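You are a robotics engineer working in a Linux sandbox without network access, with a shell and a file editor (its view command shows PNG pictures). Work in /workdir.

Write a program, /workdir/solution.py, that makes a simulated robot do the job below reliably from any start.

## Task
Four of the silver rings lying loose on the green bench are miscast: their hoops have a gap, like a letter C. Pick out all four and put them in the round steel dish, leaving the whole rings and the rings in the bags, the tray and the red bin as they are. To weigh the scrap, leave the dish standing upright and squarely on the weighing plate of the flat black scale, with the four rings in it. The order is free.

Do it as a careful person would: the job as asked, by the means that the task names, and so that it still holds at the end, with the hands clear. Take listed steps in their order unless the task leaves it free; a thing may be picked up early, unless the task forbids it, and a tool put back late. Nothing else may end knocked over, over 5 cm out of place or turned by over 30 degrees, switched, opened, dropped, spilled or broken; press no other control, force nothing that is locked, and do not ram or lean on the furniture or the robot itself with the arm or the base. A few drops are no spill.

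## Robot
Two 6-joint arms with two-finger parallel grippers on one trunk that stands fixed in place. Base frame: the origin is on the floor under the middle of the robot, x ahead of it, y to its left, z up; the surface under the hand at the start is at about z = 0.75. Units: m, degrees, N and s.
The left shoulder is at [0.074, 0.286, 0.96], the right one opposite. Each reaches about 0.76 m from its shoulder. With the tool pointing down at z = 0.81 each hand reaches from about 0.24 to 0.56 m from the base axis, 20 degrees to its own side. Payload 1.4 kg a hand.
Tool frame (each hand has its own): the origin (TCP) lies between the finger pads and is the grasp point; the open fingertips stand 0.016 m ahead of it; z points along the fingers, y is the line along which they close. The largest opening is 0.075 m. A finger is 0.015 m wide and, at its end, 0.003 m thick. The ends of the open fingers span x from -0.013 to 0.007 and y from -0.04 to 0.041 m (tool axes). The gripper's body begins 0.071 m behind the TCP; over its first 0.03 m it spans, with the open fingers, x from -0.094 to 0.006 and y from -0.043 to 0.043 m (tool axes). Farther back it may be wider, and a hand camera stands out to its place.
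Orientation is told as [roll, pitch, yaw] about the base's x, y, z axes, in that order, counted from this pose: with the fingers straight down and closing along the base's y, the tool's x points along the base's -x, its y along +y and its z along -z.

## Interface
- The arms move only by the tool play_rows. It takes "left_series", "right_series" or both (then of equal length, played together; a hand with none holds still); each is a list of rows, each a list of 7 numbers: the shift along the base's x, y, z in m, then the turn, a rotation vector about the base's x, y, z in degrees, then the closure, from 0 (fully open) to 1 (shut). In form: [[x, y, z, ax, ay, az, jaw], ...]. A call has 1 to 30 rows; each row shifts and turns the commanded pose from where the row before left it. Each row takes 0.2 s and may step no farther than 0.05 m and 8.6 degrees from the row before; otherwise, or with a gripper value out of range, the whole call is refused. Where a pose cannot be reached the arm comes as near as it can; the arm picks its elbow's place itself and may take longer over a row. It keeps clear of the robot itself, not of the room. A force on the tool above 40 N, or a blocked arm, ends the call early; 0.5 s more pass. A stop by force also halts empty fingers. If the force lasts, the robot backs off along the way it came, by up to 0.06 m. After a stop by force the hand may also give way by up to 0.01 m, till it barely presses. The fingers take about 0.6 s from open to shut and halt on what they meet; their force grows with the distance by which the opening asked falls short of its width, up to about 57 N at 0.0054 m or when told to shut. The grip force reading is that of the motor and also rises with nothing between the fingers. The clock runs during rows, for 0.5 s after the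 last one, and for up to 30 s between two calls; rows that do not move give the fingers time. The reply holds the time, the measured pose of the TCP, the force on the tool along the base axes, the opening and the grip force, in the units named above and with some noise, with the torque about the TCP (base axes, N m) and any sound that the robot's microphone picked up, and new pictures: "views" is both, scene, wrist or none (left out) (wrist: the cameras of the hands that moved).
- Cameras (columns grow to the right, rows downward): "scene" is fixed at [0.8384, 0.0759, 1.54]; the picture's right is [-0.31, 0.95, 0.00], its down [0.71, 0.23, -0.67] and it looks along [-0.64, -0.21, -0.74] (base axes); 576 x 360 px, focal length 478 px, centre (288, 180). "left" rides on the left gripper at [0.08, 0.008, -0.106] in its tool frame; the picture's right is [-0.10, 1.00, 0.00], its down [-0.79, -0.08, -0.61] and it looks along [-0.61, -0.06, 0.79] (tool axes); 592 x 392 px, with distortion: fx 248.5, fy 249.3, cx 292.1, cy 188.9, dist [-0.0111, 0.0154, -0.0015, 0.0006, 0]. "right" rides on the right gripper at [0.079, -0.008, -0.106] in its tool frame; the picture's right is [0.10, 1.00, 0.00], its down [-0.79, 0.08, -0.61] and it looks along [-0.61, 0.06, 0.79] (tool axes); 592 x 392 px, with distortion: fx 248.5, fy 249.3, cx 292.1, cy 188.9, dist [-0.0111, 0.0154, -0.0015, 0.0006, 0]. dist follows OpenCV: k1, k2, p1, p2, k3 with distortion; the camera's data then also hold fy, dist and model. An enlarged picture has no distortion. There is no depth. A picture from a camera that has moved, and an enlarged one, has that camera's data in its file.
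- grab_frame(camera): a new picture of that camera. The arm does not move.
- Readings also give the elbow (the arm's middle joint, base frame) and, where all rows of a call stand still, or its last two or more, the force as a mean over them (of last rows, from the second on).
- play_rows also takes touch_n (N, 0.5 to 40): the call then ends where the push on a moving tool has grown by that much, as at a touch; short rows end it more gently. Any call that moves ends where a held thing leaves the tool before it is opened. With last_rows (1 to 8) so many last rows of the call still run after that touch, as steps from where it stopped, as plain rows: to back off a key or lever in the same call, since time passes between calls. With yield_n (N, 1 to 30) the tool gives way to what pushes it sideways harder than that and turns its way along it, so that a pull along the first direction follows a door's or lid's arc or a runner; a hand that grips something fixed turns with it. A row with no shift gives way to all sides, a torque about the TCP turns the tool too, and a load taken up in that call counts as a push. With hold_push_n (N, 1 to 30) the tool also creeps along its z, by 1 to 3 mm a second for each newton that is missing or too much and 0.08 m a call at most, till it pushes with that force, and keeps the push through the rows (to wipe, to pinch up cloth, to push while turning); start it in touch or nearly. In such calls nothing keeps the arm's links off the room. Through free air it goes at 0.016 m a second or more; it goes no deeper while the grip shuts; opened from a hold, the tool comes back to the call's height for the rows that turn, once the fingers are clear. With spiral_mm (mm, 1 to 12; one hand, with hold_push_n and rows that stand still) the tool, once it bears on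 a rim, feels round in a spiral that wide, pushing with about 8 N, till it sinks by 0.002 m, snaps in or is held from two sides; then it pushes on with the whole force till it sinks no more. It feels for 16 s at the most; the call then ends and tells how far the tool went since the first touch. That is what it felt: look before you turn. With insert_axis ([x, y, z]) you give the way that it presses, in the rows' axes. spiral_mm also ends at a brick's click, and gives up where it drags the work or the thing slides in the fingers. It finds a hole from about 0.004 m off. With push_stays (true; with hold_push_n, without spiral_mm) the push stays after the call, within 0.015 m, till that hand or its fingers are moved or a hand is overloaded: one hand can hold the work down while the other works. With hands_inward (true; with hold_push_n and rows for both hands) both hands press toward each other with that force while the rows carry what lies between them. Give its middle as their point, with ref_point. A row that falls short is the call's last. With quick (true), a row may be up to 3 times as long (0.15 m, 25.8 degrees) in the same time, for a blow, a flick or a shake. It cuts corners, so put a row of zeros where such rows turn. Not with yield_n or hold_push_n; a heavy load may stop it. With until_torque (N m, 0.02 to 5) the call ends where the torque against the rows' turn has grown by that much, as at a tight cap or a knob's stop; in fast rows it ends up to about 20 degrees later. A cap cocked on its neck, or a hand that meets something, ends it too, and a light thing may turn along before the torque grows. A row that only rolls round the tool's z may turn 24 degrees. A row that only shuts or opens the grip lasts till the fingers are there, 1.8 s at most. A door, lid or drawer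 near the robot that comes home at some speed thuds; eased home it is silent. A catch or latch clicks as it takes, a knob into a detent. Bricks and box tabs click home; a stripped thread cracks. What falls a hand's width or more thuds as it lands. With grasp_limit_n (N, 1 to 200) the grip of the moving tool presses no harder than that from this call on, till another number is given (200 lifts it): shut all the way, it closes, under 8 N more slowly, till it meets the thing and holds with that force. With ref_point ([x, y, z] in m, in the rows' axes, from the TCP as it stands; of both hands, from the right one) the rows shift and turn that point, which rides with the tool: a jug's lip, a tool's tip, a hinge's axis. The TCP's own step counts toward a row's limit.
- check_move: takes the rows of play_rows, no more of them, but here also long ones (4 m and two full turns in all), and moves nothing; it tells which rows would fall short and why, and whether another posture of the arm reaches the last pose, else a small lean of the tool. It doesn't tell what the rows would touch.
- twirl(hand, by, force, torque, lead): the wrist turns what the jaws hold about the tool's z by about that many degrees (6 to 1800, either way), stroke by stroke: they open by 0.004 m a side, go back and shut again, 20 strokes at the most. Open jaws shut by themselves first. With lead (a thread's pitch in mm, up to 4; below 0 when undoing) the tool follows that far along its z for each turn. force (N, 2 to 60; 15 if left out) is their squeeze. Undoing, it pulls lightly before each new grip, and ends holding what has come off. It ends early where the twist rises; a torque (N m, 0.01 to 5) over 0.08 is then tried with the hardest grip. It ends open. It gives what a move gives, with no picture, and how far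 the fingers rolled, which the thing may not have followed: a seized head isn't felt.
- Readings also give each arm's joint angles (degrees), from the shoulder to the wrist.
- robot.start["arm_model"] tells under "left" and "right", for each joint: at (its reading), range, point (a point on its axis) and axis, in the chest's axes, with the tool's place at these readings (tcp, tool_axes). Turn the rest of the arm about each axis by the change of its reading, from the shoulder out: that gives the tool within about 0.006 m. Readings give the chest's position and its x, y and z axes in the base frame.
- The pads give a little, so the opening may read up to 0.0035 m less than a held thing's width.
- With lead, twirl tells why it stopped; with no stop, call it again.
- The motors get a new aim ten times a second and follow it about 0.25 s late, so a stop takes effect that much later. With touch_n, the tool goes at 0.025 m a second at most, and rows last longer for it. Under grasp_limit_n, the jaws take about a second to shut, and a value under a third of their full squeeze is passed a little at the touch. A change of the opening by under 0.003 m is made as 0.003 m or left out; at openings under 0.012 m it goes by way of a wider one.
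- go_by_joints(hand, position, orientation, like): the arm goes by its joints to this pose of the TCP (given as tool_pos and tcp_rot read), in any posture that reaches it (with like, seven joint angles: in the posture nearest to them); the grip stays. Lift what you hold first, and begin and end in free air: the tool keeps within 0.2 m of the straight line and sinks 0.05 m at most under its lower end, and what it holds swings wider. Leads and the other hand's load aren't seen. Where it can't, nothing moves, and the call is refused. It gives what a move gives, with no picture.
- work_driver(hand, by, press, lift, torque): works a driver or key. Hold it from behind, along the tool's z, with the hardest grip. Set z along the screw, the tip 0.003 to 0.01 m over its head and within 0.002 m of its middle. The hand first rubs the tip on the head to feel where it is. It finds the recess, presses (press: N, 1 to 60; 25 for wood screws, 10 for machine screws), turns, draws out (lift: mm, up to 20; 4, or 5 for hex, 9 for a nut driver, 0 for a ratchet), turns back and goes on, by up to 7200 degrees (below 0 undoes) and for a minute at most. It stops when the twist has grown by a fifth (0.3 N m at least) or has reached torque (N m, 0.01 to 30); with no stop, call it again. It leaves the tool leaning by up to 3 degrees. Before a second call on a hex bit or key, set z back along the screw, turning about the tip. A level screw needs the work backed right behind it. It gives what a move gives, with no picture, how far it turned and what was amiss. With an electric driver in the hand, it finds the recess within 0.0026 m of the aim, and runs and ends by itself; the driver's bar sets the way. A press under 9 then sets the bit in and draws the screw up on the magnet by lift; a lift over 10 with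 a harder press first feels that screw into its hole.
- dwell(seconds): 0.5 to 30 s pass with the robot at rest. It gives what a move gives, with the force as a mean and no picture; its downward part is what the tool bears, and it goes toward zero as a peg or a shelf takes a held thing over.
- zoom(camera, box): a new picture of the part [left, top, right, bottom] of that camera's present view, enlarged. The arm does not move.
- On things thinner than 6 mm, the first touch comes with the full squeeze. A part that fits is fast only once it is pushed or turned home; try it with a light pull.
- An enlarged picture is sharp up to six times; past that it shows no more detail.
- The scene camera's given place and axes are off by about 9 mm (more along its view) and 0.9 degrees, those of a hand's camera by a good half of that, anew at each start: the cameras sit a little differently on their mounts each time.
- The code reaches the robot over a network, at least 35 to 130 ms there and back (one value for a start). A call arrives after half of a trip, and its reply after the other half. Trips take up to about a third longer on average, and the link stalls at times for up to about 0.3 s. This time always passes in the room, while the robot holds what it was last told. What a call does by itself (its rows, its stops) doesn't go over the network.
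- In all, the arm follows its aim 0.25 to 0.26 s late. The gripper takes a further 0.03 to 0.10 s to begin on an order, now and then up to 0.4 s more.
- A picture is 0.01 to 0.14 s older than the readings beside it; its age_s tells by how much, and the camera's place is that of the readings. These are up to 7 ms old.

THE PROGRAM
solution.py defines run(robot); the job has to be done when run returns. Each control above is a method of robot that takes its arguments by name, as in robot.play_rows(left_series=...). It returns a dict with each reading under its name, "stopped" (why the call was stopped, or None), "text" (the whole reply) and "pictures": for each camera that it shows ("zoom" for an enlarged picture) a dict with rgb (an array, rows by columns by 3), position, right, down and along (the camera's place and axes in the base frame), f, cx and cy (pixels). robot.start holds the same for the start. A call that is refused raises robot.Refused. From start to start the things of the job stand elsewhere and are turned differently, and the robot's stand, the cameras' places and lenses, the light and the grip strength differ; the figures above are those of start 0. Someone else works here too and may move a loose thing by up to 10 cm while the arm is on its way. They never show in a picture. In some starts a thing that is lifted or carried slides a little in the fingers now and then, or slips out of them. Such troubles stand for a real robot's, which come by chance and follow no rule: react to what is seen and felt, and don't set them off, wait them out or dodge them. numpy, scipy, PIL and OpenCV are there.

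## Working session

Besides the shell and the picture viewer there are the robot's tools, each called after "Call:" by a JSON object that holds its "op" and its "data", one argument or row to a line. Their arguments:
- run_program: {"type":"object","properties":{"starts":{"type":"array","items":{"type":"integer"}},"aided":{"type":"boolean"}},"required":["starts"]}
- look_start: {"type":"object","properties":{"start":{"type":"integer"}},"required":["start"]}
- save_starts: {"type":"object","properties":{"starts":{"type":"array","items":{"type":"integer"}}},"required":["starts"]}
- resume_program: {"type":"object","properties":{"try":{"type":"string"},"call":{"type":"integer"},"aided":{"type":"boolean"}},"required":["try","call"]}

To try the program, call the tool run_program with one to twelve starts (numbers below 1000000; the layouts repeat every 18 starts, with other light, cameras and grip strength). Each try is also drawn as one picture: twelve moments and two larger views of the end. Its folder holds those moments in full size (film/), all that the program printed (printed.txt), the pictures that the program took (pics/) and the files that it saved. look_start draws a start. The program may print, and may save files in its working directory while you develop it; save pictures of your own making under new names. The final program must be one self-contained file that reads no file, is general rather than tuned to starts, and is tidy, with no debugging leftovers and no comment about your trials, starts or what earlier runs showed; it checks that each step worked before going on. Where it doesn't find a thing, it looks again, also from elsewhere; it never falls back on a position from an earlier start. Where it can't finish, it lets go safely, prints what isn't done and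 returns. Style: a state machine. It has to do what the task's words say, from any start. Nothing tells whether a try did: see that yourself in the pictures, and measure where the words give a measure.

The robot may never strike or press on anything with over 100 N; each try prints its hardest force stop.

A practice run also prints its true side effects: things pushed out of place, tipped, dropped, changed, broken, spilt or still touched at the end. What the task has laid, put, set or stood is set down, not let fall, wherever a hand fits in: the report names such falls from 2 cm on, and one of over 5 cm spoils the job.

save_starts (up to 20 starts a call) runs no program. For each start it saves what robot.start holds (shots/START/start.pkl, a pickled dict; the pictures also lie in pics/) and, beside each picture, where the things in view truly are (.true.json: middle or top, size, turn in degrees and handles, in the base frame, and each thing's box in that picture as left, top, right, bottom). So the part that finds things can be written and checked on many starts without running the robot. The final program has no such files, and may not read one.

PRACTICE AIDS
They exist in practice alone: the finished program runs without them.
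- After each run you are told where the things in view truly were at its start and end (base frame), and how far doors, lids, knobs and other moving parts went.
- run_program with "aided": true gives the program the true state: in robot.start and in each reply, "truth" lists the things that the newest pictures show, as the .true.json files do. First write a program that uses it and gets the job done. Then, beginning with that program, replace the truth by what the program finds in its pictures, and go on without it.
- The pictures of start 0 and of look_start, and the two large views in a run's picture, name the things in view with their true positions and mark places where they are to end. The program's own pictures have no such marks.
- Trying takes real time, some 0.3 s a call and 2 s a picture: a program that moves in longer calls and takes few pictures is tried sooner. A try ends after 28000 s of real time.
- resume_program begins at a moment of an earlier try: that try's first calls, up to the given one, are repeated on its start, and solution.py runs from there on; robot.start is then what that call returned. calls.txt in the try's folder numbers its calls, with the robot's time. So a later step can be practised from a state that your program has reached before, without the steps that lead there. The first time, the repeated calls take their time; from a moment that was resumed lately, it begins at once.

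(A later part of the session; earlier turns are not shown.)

View /workdir/w/a.png

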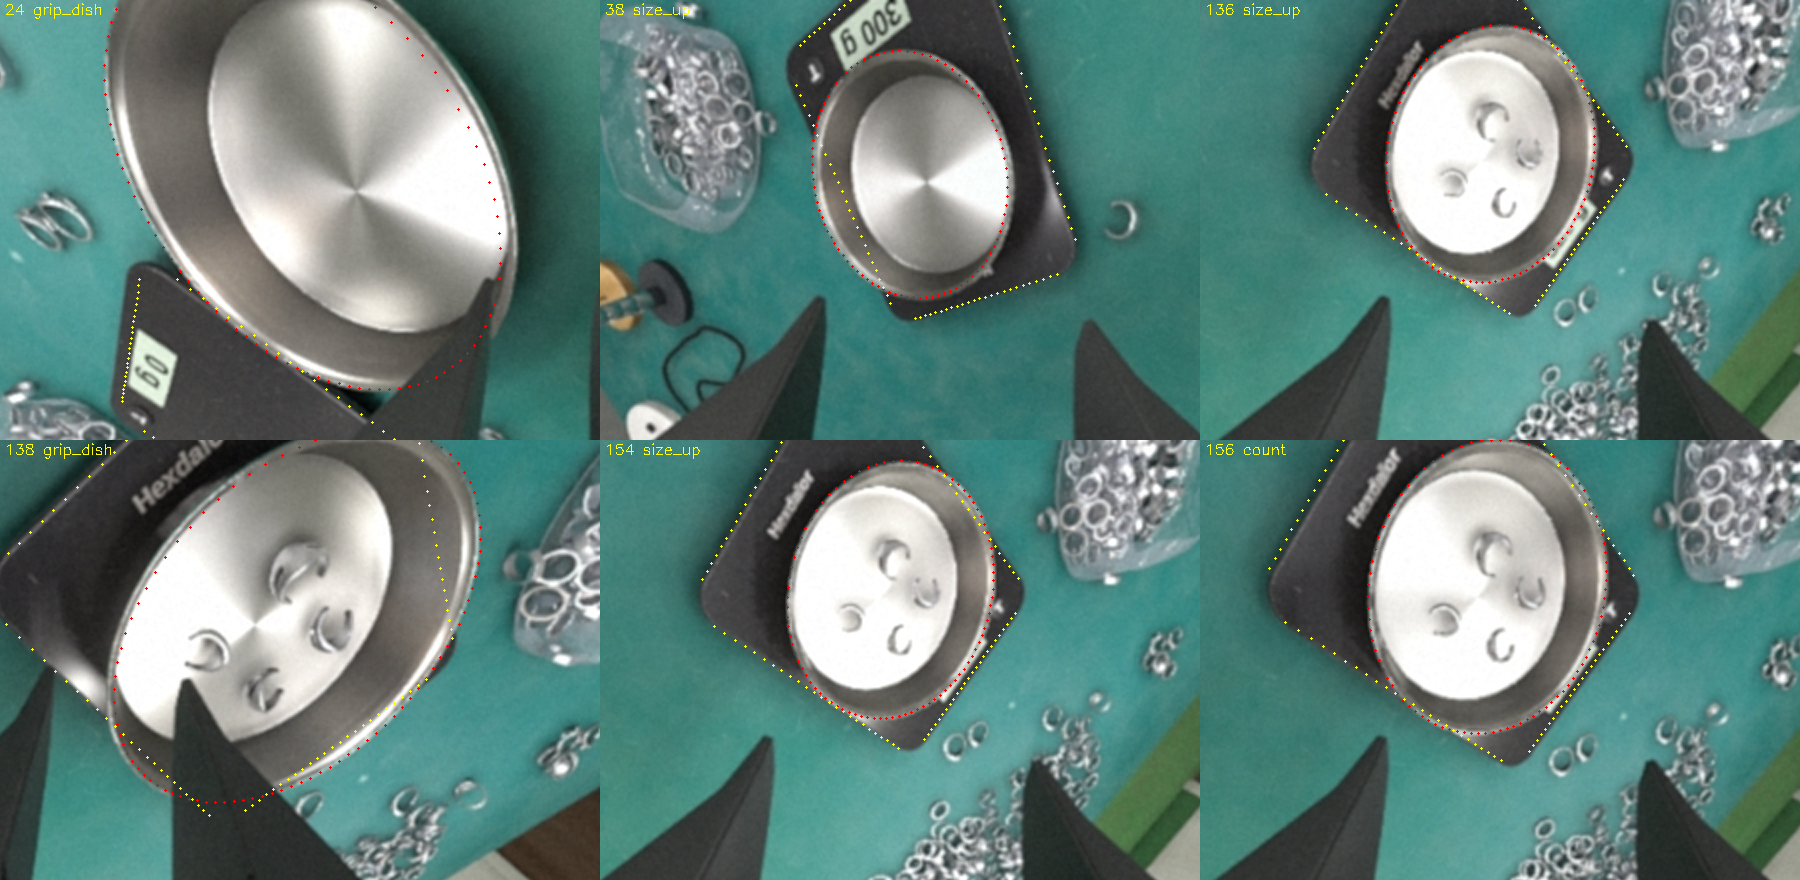

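```bash
cd /workdir/w; ls; cat build.sh; wc -l p*.py; cat p1_core.py
```

```text
a.png
b.png
build.sh
cal.py
cal2.py
cal3.pkl
cal3.py
geom.py
kin.py
lay.py
lib.py
lv.py
mont.py
ov.py
p1_core.py
p2_vision.py
p3_hand.py
p4_cal.py
p5_job.py
pnp0.py
scene0.png
scene1.png
scene2.png
show_rings.py
slab.py
slab2.py
t1.py
t10.py
t11.py
t12.py
t13.py
t14.py
t15.py
t16.py
t17.py
t18.py
t19.py
t2.py
t20.py
t21.py
t22.py
t23.py
t24.py
t25.py
t26.py
t27.py
t28.py
t29.py
t3.py
t30.py
t4.py
t5.py
t6.py
t7.py
t8.py
t9.py
tex.py
tex_1.pkl
tex_11.pkl
tips.py
tr.py
truths.txt
vis.py
x_collect.py
x_debug.py
x_hand.py
x_shape.py
cd /workdir/w; cat p1_core.py p3_hand.py p4_cal.py p2_vision.py p5_job.py > lib.py; cat lib.py ${1:-x_debug.py} > ../solution.py; python3 -c "import ast;ast.parse(open('/workdir/solution.py').read())"
  216 p1_core.py
  240 p2_vision.py
  177 p3_hand.py
  102 p4_cal.py
  407 p5_job.py
   28 pnp0.py
 1170 total
import cv2
import numpy as np
from scipy.optimize import least_squares, minimize
from scipy.spatial.transform import Rotation

BENCH_Z = 0.75
DOWN = np.diag([-1.0, 1.0, -1.0])       # tool axes with the fingers straight down
TIP = 0.016                             # fingertips ahead of the TCP
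FULL_OPENING = 0.075
TRUNK_FRONT, TRUNK_Z = 0.162, (0.785, 0.855)
WORK_AREA = np.array([[0.15, -0.42], [0.72, 0.34]])
HOVER = 0.028                           # fingertips above the bench for the last look at a ring
CLEARANCE = 0.012                       # a carried ring above the dish's rim
RIM_OPENING = 0.03
BARRED = 1000                           # the cost of a pose that may not be used


# ---------------------------------------------------------------- geometry

def frame(rotation, position):
    pose = np.eye(4)
    pose[:3, :3], pose[:3, 3] = rotation, position
    return pose


def turn(degrees):
    return Rotation.from_rotvec(degrees, degrees=True).as_matrix()


def nudge(error):
    """The small motion given by a shift (m) and a turn (degrees)."""
    return frame(turn(error[3:]), error[:3])


def heading(degrees):
    return np.array([np.cos(np.radians(degrees)), np.sin(np.radians(degrees))])


def bearing(vector):
    return np.degrees(np.arctan2(vector[1], vector[0]))


def wrap(degrees, period=360):
    return (degrees + period / 2) % period - period / 2


def distance(a, b):
    return np.linalg.norm(np.subtract(a, b), axis=-1)


def attitude(yaw, lean=0.0, toward=0.0):
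    """Tool axes: fingers down, turned by yaw, their tips swung by lean toward a bearing."""
    return turn([*(lean * heading(toward - 90)), 0]) @ turn([0, 0, yaw]) @ DOWN


def shifted(pose, shift):
    return frame(pose[:3, :3], pose[:3, 3] + shift)


def carry_points(pose, points):
    return points @ pose[:3, :3].T + pose[:3, 3]


def meet_level(camera, rays, z):
    """Where rays, given in a camera's frame, meet the level z."""
    d = rays @ camera[:3, :3].T
    return camera[:2, 3] + d[:, :2] * ((z - camera[2, 3]) / np.minimum(d[:, 2], -1e-3))[:, None]


def level_grid(low, high, step, z):
    x, y = np.arange(low[0], high[0], step), np.arange(low[1], high[1], step)
    return np.stack(np.broadcast_arrays(x[:, None], y[None], z), -1)


def level(xy, z):
    """Points of the level z with these x and y."""
    xy = np.asarray(xy, float)
    return np.concatenate([xy, np.broadcast_to(z, xy.shape[:-1])[..., None]], -1)


def blur(image, sigma):
    return cv2.GaussianBlur(image, (0, 0), sigma)


def disc(size):
    return cv2.getStructuringElement(cv2.MORPH_ELLIPSE, (int(size) | 1,) * 2)


# ---------------------------------------------------------------- pictures

class View:
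    """A picture with its camera: `read` is the pose as given, `pose` the corrected one."""

    def __init__(self, picture):
        self.rgb = picture["rgb"].astype(np.float32)
        axes = np.stack([picture["right"], picture["down"], picture["along"]], 1)
        self.read = frame(Rotation.from_matrix(axes).as_matrix(), picture["position"])
        self.pose = self.read
        self.focal = np.array([picture["f"], picture.get("fy", picture["f"])], float)
        self.centre = np.array([picture["cx"], picture["cy"]]) - 0.5
        self.dist = np.array(picture.get("dist", np.zeros(5)), float)
        self.size = np.array(self.rgb.shape[1::-1])
        # The bench has little red in it; steel, silver and black things are near 1.
        smooth = blur(self.rgb, 0.6) + 4
        self.grey = smooth[..., 0] / smooth[..., 1:].max(-1)
        self.light = self.rgb.mean(-1)
        green = self.grey < max(0.64, np.percentile(self.grey, 1))
        self.bench_grey, self.bench_light = float(np.median(self.grey[green])), float(np.median(self.light[green]))
        self.metal = np.clip((self.grey - self.bench_grey) / 0.4, 0, 1)
        self.clear = np.ones_like(self.light)

    def lit(self, size):
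        """1 but for dark patches wider than `size` pixels, such as the scale's top or the trunk."""
        light = cv2.morphologyEx(blur(self.light, 0.6), cv2.MORPH_CLOSE, disc(size))
        return np.clip((light / self.bench_light - 0.45) / 0.2, 0, 1)

    def hide(self, points):
        """Marks the part of the picture that a body with these corners covers."""
        hull = cv2.convexHull(np.round(self.project(points)).astype(np.int32))
        cv2.fillConvexPoly(self.clear, hull, 0)
        cv2.polylines(self.clear, [hull], True, 0, 14)

    def project(self, points):
        d = (np.asarray(points, float) - self.pose[:3, 3]) @ self.pose[:3, :3]
        x, y = (d[..., k] / np.maximum(d[..., 2], 1e-3) for k in (0, 1))
        k1, k2, p1, p2, k3 = self.dist
        r = np.minimum(x * x + y * y, 4)
        radial = 1 + r * (k1 + r * (k2 + r * k3))
        bent = np.stack([x * radial + 2 * p1 * x * y + p2 * (r + 2 * x * x),
                         y * radial + 2 * p2 * x * y + p1 * (r + 2 * y * y)], -1)
        return bent * self.focal + self.centre

    def rays(self, points):
        """Rays toward points, in the camera's frame."""
        return (points - self.pose[:3, 3]) @ self.pose[:3, :3]

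    def sample(self, image, points, outside=0.0):
        """The values of an image at a grid of points."""
        pixels = np.clip(self.project(points), -9, 9999).astype(np.float32)
        return cv2.remap(image, pixels, None, cv2.INTER_LINEAR,
                         borderMode=cv2.BORDER_CONSTANT, borderValue=(outside,) * 3)

    def shows(self, points):
        return self.sample(self.clear, points) > 0.99

    def steepness(self, points):
        """Cosine of the angle between the line of sight and the vertical."""
        d = self.pose[:3, 3] - points
        return d[..., 2] / np.linalg.norm(d, axis=-1)


# ---------------------------------------------------------------- arms

class Kinematics:
    """An arm's joints. `error` holds what its readings miss: six joint offsets,
    a small motion of the camera on its mount and one of the arm's foot."""

    SPREAD = np.repeat([2.0, 0.003, 0.5, 0.003, 0.8], [6, 3, 3, 3, 3])
    LEAST_ELBOW = 36.0

    def __init__(self, model, chest):
        self.used = [j for j, axis in enumerate(model["axis"]) if any(axis)]
        pick = {key: np.array(model[key], float)[self.used] for key in ("at", "range", "point", "axis")}
        self.zero = pick["at"]
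        self.axes = pick["axis"] / np.linalg.norm(pick["axis"], axis=1, keepdims=True)
        self.points = carry_points(chest, pick["point"])
        self.low, self.high = (pick["range"] + [3, -3]).T
        self.low[2] = self.LEAST_ELBOW
        axes = Rotation.from_matrix(np.transpose(model["tool_axes"])).as_matrix()
        self.home = chest @ frame(axes, model["tcp"])
        self.shoulder = self.points[0, :2]
        self.error = np.zeros(len(self.SPREAD))

    def chain(self, joints):
        """Tool poses, joint axes and joint points for rows of joint angles."""
        pose = np.tile(np.eye(4), (len(joints), 1, 1))
        axes, points = [], []
        for j, (axis, point) in enumerate(zip(self.axes, self.points)):
            axes.append(pose[:, :3, :3] @ axis)
            points.append(pose[:, :3, :3] @ point + pose[:, :3, 3])
            link = np.tile(np.eye(4), (len(joints), 1, 1))
            link[:, :3, :3] = turn(np.outer(joints[:, j] - self.zero[j], axis))
            link[:, :3, 3] = point - link[:, :3, :3] @ point
            pose = pose @ link
        return pose @ self.home, np.stack(axes, 1), np.stack(points, 1)

    def read_poses(self, joints):
        return self.chain(np.atleast_2d(joints))[0]

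    def foot(self, error):
        place = frame(np.eye(3), self.points[0])
        return place @ nudge(error[12:]) @ np.linalg.inv(place)

    def corrections(self, joints, error=None):
        """The motions that take poses as read at these joint angles to the true ones."""
        error = self.error if error is None else error
        joints = np.atleast_2d(joints)
        return self.foot(error) @ self.read_poses(joints + error[:6]) @ np.linalg.inv(self.read_poses(joints))

    def solve(self, poses):
        """Joint readings that bring the tool truly to these poses, and by how much each falls short."""
        def steps(rates, miss):
            return np.linalg.solve(rates @ rates.transpose(0, 2, 1) + 1e-4 * np.eye(6), rates @ miss[..., None])[..., 0]

        goals = np.linalg.inv(self.foot(self.error)) @ np.reshape(poses, (-1, 4, 4))
        joints = np.tile([0.0, 30, 90, 55, 90, 0], (len(goals), 1))
        joints[:, 0] = bearing((goals[:, :2, 3] - self.shoulder).T) * np.sign(self.axes[0, 2])
        for _ in range(25):
            pose, axes, points = self.chain(joints + self.error[:6])
            twist = Rotation.from_matrix(goals[:, :3, :3] @ pose[:, :3, :3].transpose(0, 2, 1)).as_rotvec()
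            miss = np.concatenate([goals[:, :3, 3] - pose[:, :3, 3], 0.2 * twist], 1)
            rates = np.concatenate([np.cross(axes, pose[:, None, :3, 3] - points), 0.2 * axes], 2)
            step = steps(rates, miss)
            rates[np.where(step > 0, joints >= self.high, joints <= self.low)] = 0
            joints = np.clip(joints + np.clip(np.degrees(steps(rates, miss)), -25, 25), self.low, self.high)
        return joints, np.linalg.norm(miss, axis=1)
```

```bash
cd /workdir/w; cat p3_hand.py p4_cal.py
```

```text
class Trouble(Exception):
    """A step did not go as it should."""


class OutOfReach(Trouble):
    """The arm has no free pose for a step."""


def gripper_points(opening):
    """Points on the fingers, the gripper's body and its camera, in the tool frame."""
    points = []
    for height in np.r_[0:0.05:0.005, 0.058, 0.066, 0.075, 0.087]:
        back = np.interp(height, [0, 0.058, 0.075], [-0.0055, -0.056, -0.094])
        thickness = np.interp(height, [0, 0.027, 0.07], [0.003, 0.0085, 0.03])
        for x in np.linspace(back, 0.0065, min(int(height / 0.008) + 2, 7)):
            points += [[x, side * (opening / 2 + y), TIP - height] for side in (-1, 1) for y in (0, thickness)]
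    return np.array(points + [[x, y, -0.092] for x in (0.065, 0.095) for y in (-0.02, 0.02)])


def backed(pose, z):
    """The pose drawn back along the fingers till the TCP is at least this high."""
    return shifted(pose, pose[:3, 2] * max(z - pose[2, 3], 0) / pose[2, 2])


class Hand(Kinematics):
    """Moves an arm. Poses are true ones; `command` holds the joint readings last asked for,
    and `trim` how far that had to be beyond the goal for what the model of the joints misses."""

    CRUISE_Z = 0.845
    FRICTION = np.array([0.15, 0.6, 0.3, 0.25, 0.12, 0.3])      # degrees by which each joint trails
    STIFFNESS = np.radians([80, 80, 80, 10, 10, 10])            # N m a degree
    APEXES = np.array([[0.006, side * (FULL_OPENING / 2 + 0.001), TIP] for side in (-1, 1)])

    def __init__(self, robot, name):
        start = robot.start
        super().__init__(start["arm_model"][name], frame(np.transpose(start["chest axes"]), start["chest position"]))
        self.robot, self.name = robot, name
        self.note(start)
        self.command, self.trim, self.closure = self.joints, np.zeros(6), 0.0
        self.load, self.load_point = 0.0, np.zeros(3)
        self.mount = np.linalg.inv(self.read) @ View(start["pictures"][name]).read
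        self.apex_rays = None

    def note(self, reply):
        self.joints = np.array(reply[self.name + "_joint angles"])[self.used]
        self.width = reply[self.name + "_width"]
        axes = Rotation.from_euler("xyz", reply[self.name + "_tcp_rot"], degrees=True).as_matrix() @ DOWN
        self.read = frame(axes, reply[self.name + "_tool_pos"])

    @property
    def pose(self):
        return self.corrections(self.joints)[0] @ self.read

    def place(self, view, joints):
        view.pose = self.corrections(joints)[0] @ view.read @ nudge(self.error[6:12])
        return view

    def picture(self):
        view = View(self.robot.grab_frame(camera=self.name)["pictures"][self.name])
        view.hide(carry_points(self.read, gripper_points(self.width)[:-4]))
        return self.place(view, self.joints)

    def close_up(self, view, point, half):
        """An enlarged picture of what lies within `half` of a point of the present view."""
        middle = view.project(point)
        span = max(half * view.focal[0] / view.rays(point)[2], 33) * np.array([1.5, 1])
        corner = np.clip(middle - span, 0, view.size - 2 * span)
        box = [int(v) for v in (*corner, *(corner + 2 * span))]
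        return self.place(View(self.robot.zoom(camera=self.name, box=box)["pictures"]["zoom"]), self.joints)

    def apexes_seen(self, error):
        points = carry_points(np.linalg.inv(self.mount @ nudge(error[6:12])), self.APEXES)
        return points[:, :2] / points[:, 2:]

    def tip_misses(self, error):
        return [] if self.apex_rays is None else (self.apexes_seen(error) - self.apex_rays).ravel() / 0.0005

    def measure_tips(self, views):
        """Finds the open fingertips, which are dark in every view, to learn how the camera sits."""
        green = np.sort([view.rgb[..., 1] for view in views], axis=0)[-2]
        focal, centre = views[0].focal, views[0].centre
        expected, found, half = self.apexes_seen(np.zeros(12)) * focal + centre, [], 30
        for u, v in np.round(expected).astype(int) - half:
            window = green[v:v + 2 * half, u:u + 2 * half]
            dark, bright = np.percentile(window, 2), np.percentile(window[:half], 25)
            cover = np.clip((bright - window) / (bright - dark) * 2 - 0.5, 0, 1)
            _, labels = cv2.connectedComponents((cover > 0.25).astype(np.uint8))
            cover *= labels == labels[-1, window[-1].argmin()]
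            widths = cover.sum(1)
            top = np.argmax(widths > 1.5)
            row = top - (widths[top] - 1.5) / (widths[top] - widths[top - 1])
            column = np.average(np.arange(cover.shape[1]), weights=cover[top:top + 2].sum(0))
            found.append([u + column, v + row])
        if not (abs(found - expected) < half - 4).all():
            raise Trouble("the fingertips are not recognised")
        self.apex_rays = (found - centre) / focal

    def send(self, rows, **options):
        for first in range(0, len(rows), 30):
            series = [[*map(float, row), self.closure] for row in rows[first:first + 30]]
            reply = self.robot.play_rows(**{self.name + "_series": series}, **options)
            self.note(reply)
            if reply["stopped"]:
                self.command, self.trim = self.joints, np.zeros(6)
                raise Trouble(f"the arm stopped: {reply['stopped']}")

    def play(self, commands, pace, rest):
        """Goes through joint commands, easing in and out, the height changing evenly."""
        rows = []
        for command in commands:
            command = np.clip(command, self.low - 2, self.high + 2)
            begin, end = self.read_poses([self.command, command])
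            length = max(distance(begin[:3, 3], end[:3, 3]), abs(command - self.command).max() / 150)
            share = (1 - np.cos(np.linspace(0, np.pi, int(1.6 * length / pace) + 2))) / 2
            poses = self.read_poses(self.command + np.outer(share, command - self.command))
            poses[:, 2, 3] = begin[2, 3] + share * (end[2, 3] - begin[2, 3])
            for a, b in zip(poses, poses[1:]):
                twist = Rotation.from_matrix(b[:3, :3] @ a[:3, :3].T).as_rotvec(degrees=True)
                parts = int(max(np.linalg.norm(twist) / 8.4, distance(a[:3, 3], b[:3, 3]) / 0.048)) + 1
                rows += [np.r_[b[:3, 3] - a[:3, 3], twist] / parts] * parts
            self.command = command
        self.send(rows + [np.zeros(6)] * rest)

    def aim(self, joints, step):
        """The command that brings the arm to these joints when it comes by this step."""
        pose, axes, points = (part[0] for part in self.chain(joints[None]))
        torques = np.sum(axes * np.cross(carry_points(pose, self.load_point) - points, [0, 0, -self.load]), 1)
        return joints + self.trim + self.FRICTION * np.clip(step / 0.1, -1, 1) - torques / self.STIFFNESS

    def move(self, *goals, pace=0.04, rest=1):
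        """Goes through poses; before each leg the joints take up their friction and the load."""
        joints = self.solve(goals)[0]
        legs = zip([self.joints, *joints], joints)
        self.play([self.aim(end, b - a) for a, b in legs for end in (a, b)], pace, rest)

    def rise(self):
        if self.pose[2, 3] < self.CRUISE_Z - 0.015:
            self.move(backed(self.pose, self.CRUISE_Z), pace=0.02)

    def travel(self, goal, opening=FULL_OPENING):
        """Takes the empty hand to a pose by way of a height that clears all on the bench."""
        self.rise()
        self.closure, self.trim = 1 - opening / FULL_OPENING, np.zeros(6)
        if goal[2, 3] < self.CRUISE_Z - 0.01:
            self.move(backed(goal, self.CRUISE_Z))
        self.move(goal, rest=2)
        if abs(self.joints - self.command).max() > 2.5:
            self.command = self.joints
            self.move(goal, rest=2)

    def settle(self, goal, tolerance):
        """Corrects the tool's place till it is this near to the goal."""
        wanted = self.solve(goal)[0][0]
        for _ in range(5):
            if distance(self.pose[:3, 3], goal[:3, 3]) < tolerance:
                return
            step = wanted - self.joints
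            self.trim = np.clip(self.trim + 0.8 * step, -4, 4)
            self.play([self.aim(wanted, step)], 0.01, 1)
        if distance(self.pose[:3, 3], goal[:3, 3]) > tolerance + 0.003:
            raise Trouble("the arm does not get to its place")

    def touch_down(self, goal):
        """Sinks from a pose just above the bench till the fingertips rest on it."""
        for depth in (0.010, 0.014, 0.018):
            self.move(shifted(goal, [0, 0, -depth]), pace=0.005, rest=3)
            if self.pose[2, 3] > goal[2, 3] - depth + 0.0035:
                return

    def is_empty(self):
        return self.width < 0.0012

    def set_jaws(self, opening, **options):
        self.closure = 1 - opening / FULL_OPENING
        self.send([np.zeros(6)] * 3, **options)


class Calibration:
    """Corrects the cameras and the arms by matching the bench's mottled pattern
    between the fixed camera and the hand cameras."""

    STEP = 0.0015
    HALF_PATCH = 16
    SCENE_SPREAD = np.repeat([0.006, 0.6], 3)

    def __init__(self, scene):
        self.scene = scene
        self.error = np.zeros(6)
        self.grid = level_grid((0.05, -0.6), (0.8, 0.55), self.STEP, BENCH_Z)
        self.records = {}
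        self.map = self.pattern(scene)

    def pattern(self, view):
        """The bench's pattern seen from above, and where it is seen."""
        bare = (view.grey < view.bench_grey + 0.11) & (view.light > 25)
        bare = cv2.erode(bare.astype(np.float32), np.ones((7, 7)))
        seen = (view.sample(bare, self.grid) > 0.99) & (view.steepness(self.grid) > 0.4)
        seen = seen.astype(np.float32)
        tone = view.sample(np.log(view.grey), self.grid) * seen
        fine, coarse = (blur(tone, s) / (blur(seen, s) + 1e-4) for s in (1.2, 8))
        return (fine - coarse) * seen, seen

    def matches(self, view, reach):
        """Pairs of rays, from a hand camera and from the fixed one, to the same spots of the bench."""
        (tone, seen), (known, mapped) = self.pattern(view), self.map
        half, wide = self.HALF_PATCH, self.HALF_PATCH + reach
        here, there = [], []
        for i in range(wide, tone.shape[0] - wide, half + 4):
            for j in range(wide, tone.shape[1] - wide, half + 4):
                patch = np.s_[i - half:i + half + 1, j - half:j + half + 1]
                if seen[patch].mean() < 0.8 or mapped[patch].mean() < 0.7:
                    continue
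                fit = cv2.matchTemplate(known[i - wide:i + wide + 1, j - wide:j + wide + 1],
                                        tone[patch], cv2.TM_CCOEFF_NORMED)
                a, b = np.unravel_index(fit.argmax(), fit.shape)
                if fit[a, b] < 0.55 or min(a, b) == 0 or max(a, b) == 2 * reach:
                    continue
                fine = [(p[2] - p[0]) / (4 * p[1] - 2 * p[0] - 2 * p[2] + 1e-9)
                        for p in (fit[a - 1:a + 2, b], fit[a, b - 1:b + 2])]
                here.append(self.grid[i, j])
                there.append(self.grid[i, j] + self.STEP * np.array([a + fine[0] - reach, b + fine[1] - reach, 0]))
        return view.rays(np.reshape(here, (-1, 3))), self.scene.rays(np.reshape(there, (-1, 3)))

    def locate(self, view, reaches):
        """Moves a hand view to where its picture fits the map; returns the matches that agree, or None."""
        first, motion = view.pose, np.zeros(6)
        spread = np.repeat([0.01, 3.0], 3) * reaches[0] / 30
        for reach in reaches:
            own, fixed = self.matches(view, reach)
            if len(own) < 12:
                view.pose = first
                return None
            spots = meet_level(self.scene.pose, fixed, BENCH_Z)

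            def misses(x):
                return 1000 * (meet_level(first @ nudge(x * spread), own, BENCH_Z) - spots)

            for softness in (reach / 3, reach / 10):
                motion = least_squares(lambda x: np.r_[misses(x).ravel(), x], motion,
                                       loss="cauchy", f_scale=max(softness, 0.7)).x
            view.pose = first @ nudge(motion * spread)
        good = np.linalg.norm(misses(motion), axis=1) < 2
        if good.sum() < 12 or good.mean() < 0.6:
            view.pose = first
            return None
        return own[good], fixed[good]

    def add(self, arm, joints, view, pairs):
        some = np.linspace(0, len(pairs[0]) - 1, min(len(pairs[0]), 60)).astype(int)
        self.records.setdefault(arm, []).append((joints, view.read, pairs[0][some], pairs[1][some]))

    def refit(self):
        """Fits the errors of the fixed camera and of the arms to all matches so far."""
        arms = list(self.records)
        spread = np.concatenate([self.SCENE_SPREAD] + [arm.SPREAD for arm in arms])

        def split(x):
            return (x * spread)[:6], (x * spread)[6:].reshape(len(arms), -1)

        def misses(x):
            scene_error, arm_errors = split(x)
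            scene = self.scene.read @ nudge(scene_error)
            out = [x]
            for arm, error in zip(arms, arm_errors):
                records, mount = self.records[arm], nudge(error[6:12])
                out.append(arm.tip_misses(error))
                for fix, (_, read, own, fixed) in zip(arm.corrections([r[0] for r in records], error), records):
                    gap = meet_level(fix @ read @ mount, own, BENCH_Z) - meet_level(scene, fixed, BENCH_Z)
                    out.append(gap.ravel() / 0.002)
            return np.concatenate(out)

        start = np.concatenate([self.error] + [arm.error for arm in arms]) / spread
        self.error, arm_errors = split(least_squares(misses, start, loss="soft_l1", f_scale=2).x)
        for arm, error in zip(arms, arm_errors):
            arm.error = error
        self.scene.pose = self.scene.read @ nudge(self.error)
        self.map = self.pattern(self.scene)
```

```bash
cd /workdir/w; cat p2_vision.py
```

```text
# ---------------------------------------------------------------- things

def ring_spots(view):
    """Where a view shows something of metal, of a ring's size, lying alone on the bench."""
    grid = level_grid(*WORK_AREA, 0.001, BENCH_Z + Ring.MIDDLE)
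    pixels = view.focal[0] / (view.pose[2, 3] - BENCH_Z)
    metal = view.sample(view.metal * view.lit(0.006 * pixels + 2), grid, 1.0)
    broad = cv2.morphologyEx(metal, cv2.MORPH_OPEN, disc(15))
    unseen = ~view.shows(grid) | (view.steepness(grid) < 0.6)
    covered = cv2.dilate(((broad > 0.25) | unseen).astype(np.uint8), disc(5)) > 0
    bench_edge = cv2.morphologyEx(cv2.dilate(metal, np.ones((3, 5))), cv2.MORPH_OPEN, np.ones((1, 45)))
    fine = np.where(covered, 0, metal - np.maximum(broad, 1.3 * bench_edge))
    blobs = cv2.morphologyEx((fine > 0.22).astype(np.uint8), cv2.MORPH_CLOSE, disc(7))
    near_unseen = cv2.dilate(unseen.astype(np.uint8), disc(9)) > 0
    count, labels = cv2.connectedComponents(blobs)
    spots = []
    for label in range(1, count):
        blob = labels == label
        middle, radius = cv2.minEnclosingCircle(np.argwhere(blob).astype(np.float32))
        if 5 < radius < 18 and fine[blob].max() > 0.4 and fine[blob].sum() > 12 and not near_unseen[blob].any():
            spots.append(grid[0, 0, :2] + 0.001 * np.array(middle))
    return spots


class Ring:
    """A ring lying flat, fitted by its upper edge. `yaw` points from its gap to its head."""

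    MIDDLE, HEIGHT = 0.006, 0.014
    END = 136.5

    def __init__(self, view, near):
        middle = level(near, BENCH_Z + self.MIDDLE)
        self.view = view
        pixels = view.focal[0] / view.rays(middle)[2]
        lit = view.lit(0.005 * pixels)
        self.silver = blur((view.grey - view.bench_grey) * lit, 3e-4 * pixels)
        rough, self.ridge = (blur(view.metal * lit, s) - blur(view.metal * lit, 3.7 * s) for s in (7e-4 * pixels, 4e-4 * pixels))
        shifts = level_grid((-0.012, -0.012), (0.0125, 0.0125), 0.001, 0.0).reshape(-1, 3)
        moves = view.project(middle + shifts) - view.project(middle)
        hoop = np.linspace(-self.END, self.END, 28)
        guesses = []
        for yaw in range(0, 360, 12):
            for radius in (0.008, 0.009, 0.0105):
                curves = view.project(self.edge([*near, yaw, radius], hoop)) + moves[:, None]
                scores = cv2.remap(rough, curves.astype(np.float32), None, cv2.INTER_LINEAR).mean(1)
                guesses.append((scores.max(), *(near + shifts[scores.argmax(), :2]), yaw, radius))
        self.fit, self.place = max((self.polish(guess[1:]) for guess in sorted(guesses)[-3:]), key=lambda r: r[0])
        self.xy, self.yaw, self.radius = self.place[:2], self.place[2], self.place[3]
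        self.miscast = self.is_open() and self.fit > 0.2 and 0.007 < self.radius < 0.012

    def matches(self, other):
        return self.fit > 0.2 and distance(self.xy, other.xy) < 0.006 and abs(wrap(self.yaw - other.yaw)) < 15

    def edge(self, place, angles):
        x, y, yaw, radius = place
        cos, sin = heading(angles)
        half_width = 0.0018 + 0.0049 * ((1 + cos) / 2) ** 3.3
        axes = turn([0, 0, yaw]) @ turn([0, -13, 0])
        return np.stack([radius * cos, radius * sin, half_width], -1) @ axes.T + [x, y, BENCH_Z + 0.004]

    def polish(self, guess):
        hoop = np.linspace(-self.END, self.END, 50)
        beyond = np.outer([-1, 1], self.END + np.arange(4, 21, 4)).ravel()
        weights = np.r_[np.full(len(hoop), 1 / len(hoop)), np.full(len(beyond), -0.3 / len(beyond))]
        unit = np.array([0.0007, 0.0007, 8, 0.0005])

        def misfit(x):
            return -self.view.sample(self.ridge, self.edge(guess + x * unit, np.r_[hoop, beyond])[None])[0] @ weights

        best = minimize(misfit, np.zeros(4), method="Nelder-Mead",
                        options={"initial_simplex": np.eye(5, 4), "xatol": 0.05})
        return -best.fun, guess + best.x * unit

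    def is_open(self):
        """Whether silver is met all along the fitted hoop, and none on the way out through its gap."""
        hoop = self.view.sample(self.silver, self.edge(self.place, np.linspace(-125, 125, 40))[None])[0]
        outward = np.arange(0.6 * self.radius, self.radius + 0.005, 3e-4)
        fan = heading(self.yaw + 180 + np.arange(-33, 34, 3)).T[:, None] * outward[:, None]
        gap = self.view.sample(self.silver, level(self.xy + fan, BENCH_Z + 0.004), 1.0).max(1)
        self.dbg = np.array([np.median(hoop), np.percentile(hoop, 8) / np.median(hoop), np.percentile(gap, 20) / np.median(hoop), np.median(gap) / np.median(hoop)])
        return np.percentile(hoop, 8) > 0.6 * np.median(hoop) and np.percentile(gap, 20) < 0.65 * np.median(hoop)


class Outline:
    """A thing that is found by the outline of its top. `place` holds the top's middle
    and a rotation vector; `support` is the share of the outline that the last views bore out."""

    def __init__(self):
        self.place = np.array([0, 0, BENCH_Z + self.HEIGHT, 0, 0, 0])
        self.support = 0.0
        self.points, self.normals = self.outline()

    @property
    def xy(self):
        return self.place[:2].copy()

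    @property
    def pose(self):
        return nudge(self.place)

    def own(self, points):
        return carry_points(np.linalg.inv(self.pose), points)

    def beside(self, xy):
        """How far a place is outside the outline, seen from above."""
        return self.outside(self.own(level(xy, self.place[2]))[:2])

    def find(self, views):
        """Searches the whole work area for edges that run along the outline."""
        step, half = 0.002, 0.12
        depth = self.outside(level_grid((-half, -half), (half + step / 2,) * 2, step, 0.0)[..., :2])
        stencil = np.stack(np.gradient(np.tanh(depth / 0.003)), -1)
        found = []
        for base in self.BASES:
            grid = level_grid(WORK_AREA[0] - 0.02, WORK_AREA[1] + 0.08, step, base + self.HEIGHT)
            slopes, weights = 0.0, 0.5
            for view in views:
                slope = -np.stack(np.gradient(blur(view.sample(self.tone(view), grid), 1.2)), -1)
                weight = (view.shows(grid) * np.clip(10 * view.steepness(grid) - 5, 0, 1))[..., None]
                slopes = slopes + weight * slope / (np.linalg.norm(slope, axis=-1, keepdims=True) + 0.04)
                weights = weights + weight
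            for yaw in self.YAWS:
                spin = cv2.getRotationMatrix2D((half / step,) * 2, yaw, 1)
                turned = cv2.warpAffine(stencil, spin, depth.shape) @ turn([0, 0, yaw])[:2, :2].T
                score = sum(cv2.filter2D((slopes / weights)[..., k], -1, turned[..., k]) for k in (0, 1))
                found.append((score.max(), *grid.reshape(-1, 3)[score.argmax()], 0, 0, yaw))
        self.place = np.array(max(found)[1:])
        return self.refine(views)

    def refine(self, views, free=None):
        """Draws the outline to the edges in the views, changing the entries `free` of its place."""
        free, self.support = free or self.FREE, 0.0
        unit = np.repeat([0.001, 1.0], 3)[free]
        for reach in (0.012, 0.006, 0.003, 0.002):
            eyes, edges, indices = map(np.concatenate, zip(*(self.edges(view, reach) for view in views)))
            if len(edges) < 10:
                return self
            before = self.place.copy()

            def misses(change):
                self.place[free] = before[free] + change * unit
                eye, edge = self.own(eyes), self.own(edges)
                return 1000 * self.outside((eye - (edge - eye) * (eye[:, 2:] / (edge - eye)[:, 2:]))[:, :2])

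            left = misses(least_squares(lambda change: np.r_[misses(change), 0.1 * change], np.zeros(len(free)),
                                        loss="cauchy", f_scale=max(200 * reach, 1)).x)
        self.support = len(set(indices[abs(left) < 1.5])) / len(self.points)
        return self

    def edges(self, view, reach):
        """Where the tone drops across the outline: the camera's place, the spots and their numbers."""
        across = np.arange(-reach - 0.001, reach + 0.0011, 0.00025)
        probes = carry_points(self.pose, level(self.points[:, None] + across[:, None] * self.normals[:, None], 0.0))
        profile = view.sample(self.tone(view), probes)
        drop = np.minimum(profile[:, :-8] - profile[:, 8:], 1)
        good = np.flatnonzero((drop.max(1) > 0.2) & (view.shows(probes) & (view.steepness(probes) > 0.45)).all(1))
        best = (drop[good] * (1 - 0.5 * (across[4:-4] / reach) ** 2)).argmax(1)
        near = abs(np.arange(drop.shape[1]) - best[:, None]) < 8
        peak = np.maximum(drop[good] - 0.7 * drop[good, best, None], 0) * near + 1e-9
        spots = np.einsum("ij,ijk->ik", peak / peak.sum(1, keepdims=True), probes[good, 4:-4])
        return np.tile(view.pose[:3, 3], (len(good), 1)), spots, good


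class Scale(Outline):
    """Its x axis points toward the end with the display."""

    HALF, CORNER, HEIGHT = np.array([0.1097, 0.0842]), 0.019, 0.018
    PAN, DISPLAY = np.array([-0.016, 0, 0]), np.array([0.086, 0, 0])
    FREE, BASES, YAWS = [0, 1, 5], [BENCH_Z], range(0, 180, 4)

    @property
    def pan(self):
        return carry_points(self.pose, self.PAN)

    def tone(self, view):
        return view.metal

    def outline(self):
        along = np.linspace(-1, 1, 25)[:, None]
        sides = np.array([[1, 0], [0, 1], [-1, 0], [0, -1]])
        points = np.concatenate([side * self.HALF + along * side[::-1] * (self.HALF - self.CORNER) for side in sides])
        return points, np.repeat(sides, len(along), 0)

    def outside(self, xy):
        return np.max(abs(xy) - self.HALF, -1)

    def find(self, views):
        def glow(side):
            patch = carry_points(self.pose, level_grid((-0.01, -0.02), (0.01, 0.02), 0.002, 0.0) + side * self.DISPLAY)
            values = np.concatenate([view.sample(view.light, patch)[view.shows(patch)] for view in views])
            return np.median(values) if values.size else 100.0

        super().find(views)
        self.place[5] += 180 * (glow(-1) > glow(1))
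        return self


class Dish(Outline):
    RIM, FLOOR, HEIGHT, DEPTH, FLARE, WEIGHT = 0.076, 0.064, 0.042, 0.028, 17.0, 3.1
    FREE, BASES, YAWS = [0, 1], [BENCH_Z, BENCH_Z + Scale.HEIGHT], [0]

    def tone(self, view):
        return view.metal + 0.6 * np.log(blur(view.rgb[..., 0], 0.6) + 8)

    def outline(self):
        normals = heading(np.arange(0, 360, 4)).T
        return self.RIM * normals, normals

    def outside(self, xy):
        return np.linalg.norm(xy, axis=-1) - self.RIM

    def find(self, views):
        """The dish stands level on the bench or the scale, unless the views show that it leans."""
        super().find(views).refine(views, [0, 1, 2, 3, 4])
        if np.linalg.norm(self.place[3:]) < 5:
            self.place[2:] = min(self.BASES, key=lambda z: abs(z + self.HEIGHT - self.place[2])) + self.HEIGHT, 0, 0, 0
        return self.refine(views)

    def contents(self, view):
        """Where on its floor a close view shows rings: hoops of fine edges on the smooth steel."""
        own = level_grid((-0.07, -0.07), (0.07, 0.07), 0.0005, Ring.MIDDLE - self.DEPTH)
        grid, eye = carry_points(self.pose, own), self.own(view.pose[:3, 3])
        tone = np.log(view.sample(view.light, grid) + 10)
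        floor = cv2.erode(view.shows(grid).astype(np.uint8), disc(11)) > 0
        for z, radius in ((-self.DEPTH, self.FLOOR - 0.0035), (0.0, self.RIM - 0.005)):
            floor &= np.linalg.norm((eye + (own - eye) * (z - eye[2]) / (own[0, 0, 2] - eye[2]))[..., :2], axis=-1) < radius
        edges = cv2.dilate(np.clip(abs(blur(tone, 0.8) - blur(tone, 1.8)) * floor / 0.02 - 1, 0, 1), disc(7))
        hoop, middle = (cv2.circle(np.zeros((45, 45), np.float32), (22, 22), radius, 1, width)
                        for radius, width in ((18, 3), (6, -1)))
        rings = []
        self.dbg = [edges.copy(), None, []]
        while True:
            score = cv2.filter2D(edges, -1, hoop / hoop.sum() - 0.2 * middle / middle.sum(), borderType=cv2.BORDER_CONSTANT)
            self.dbg[2].append(score.max())
            if score.max() < 0.55:
                return rings
            rings.append(own.reshape(-1, 3)[score.argmax(), :2])
            edges[distance(own[..., :2], rings[-1]) < 0.0145] = 0
```

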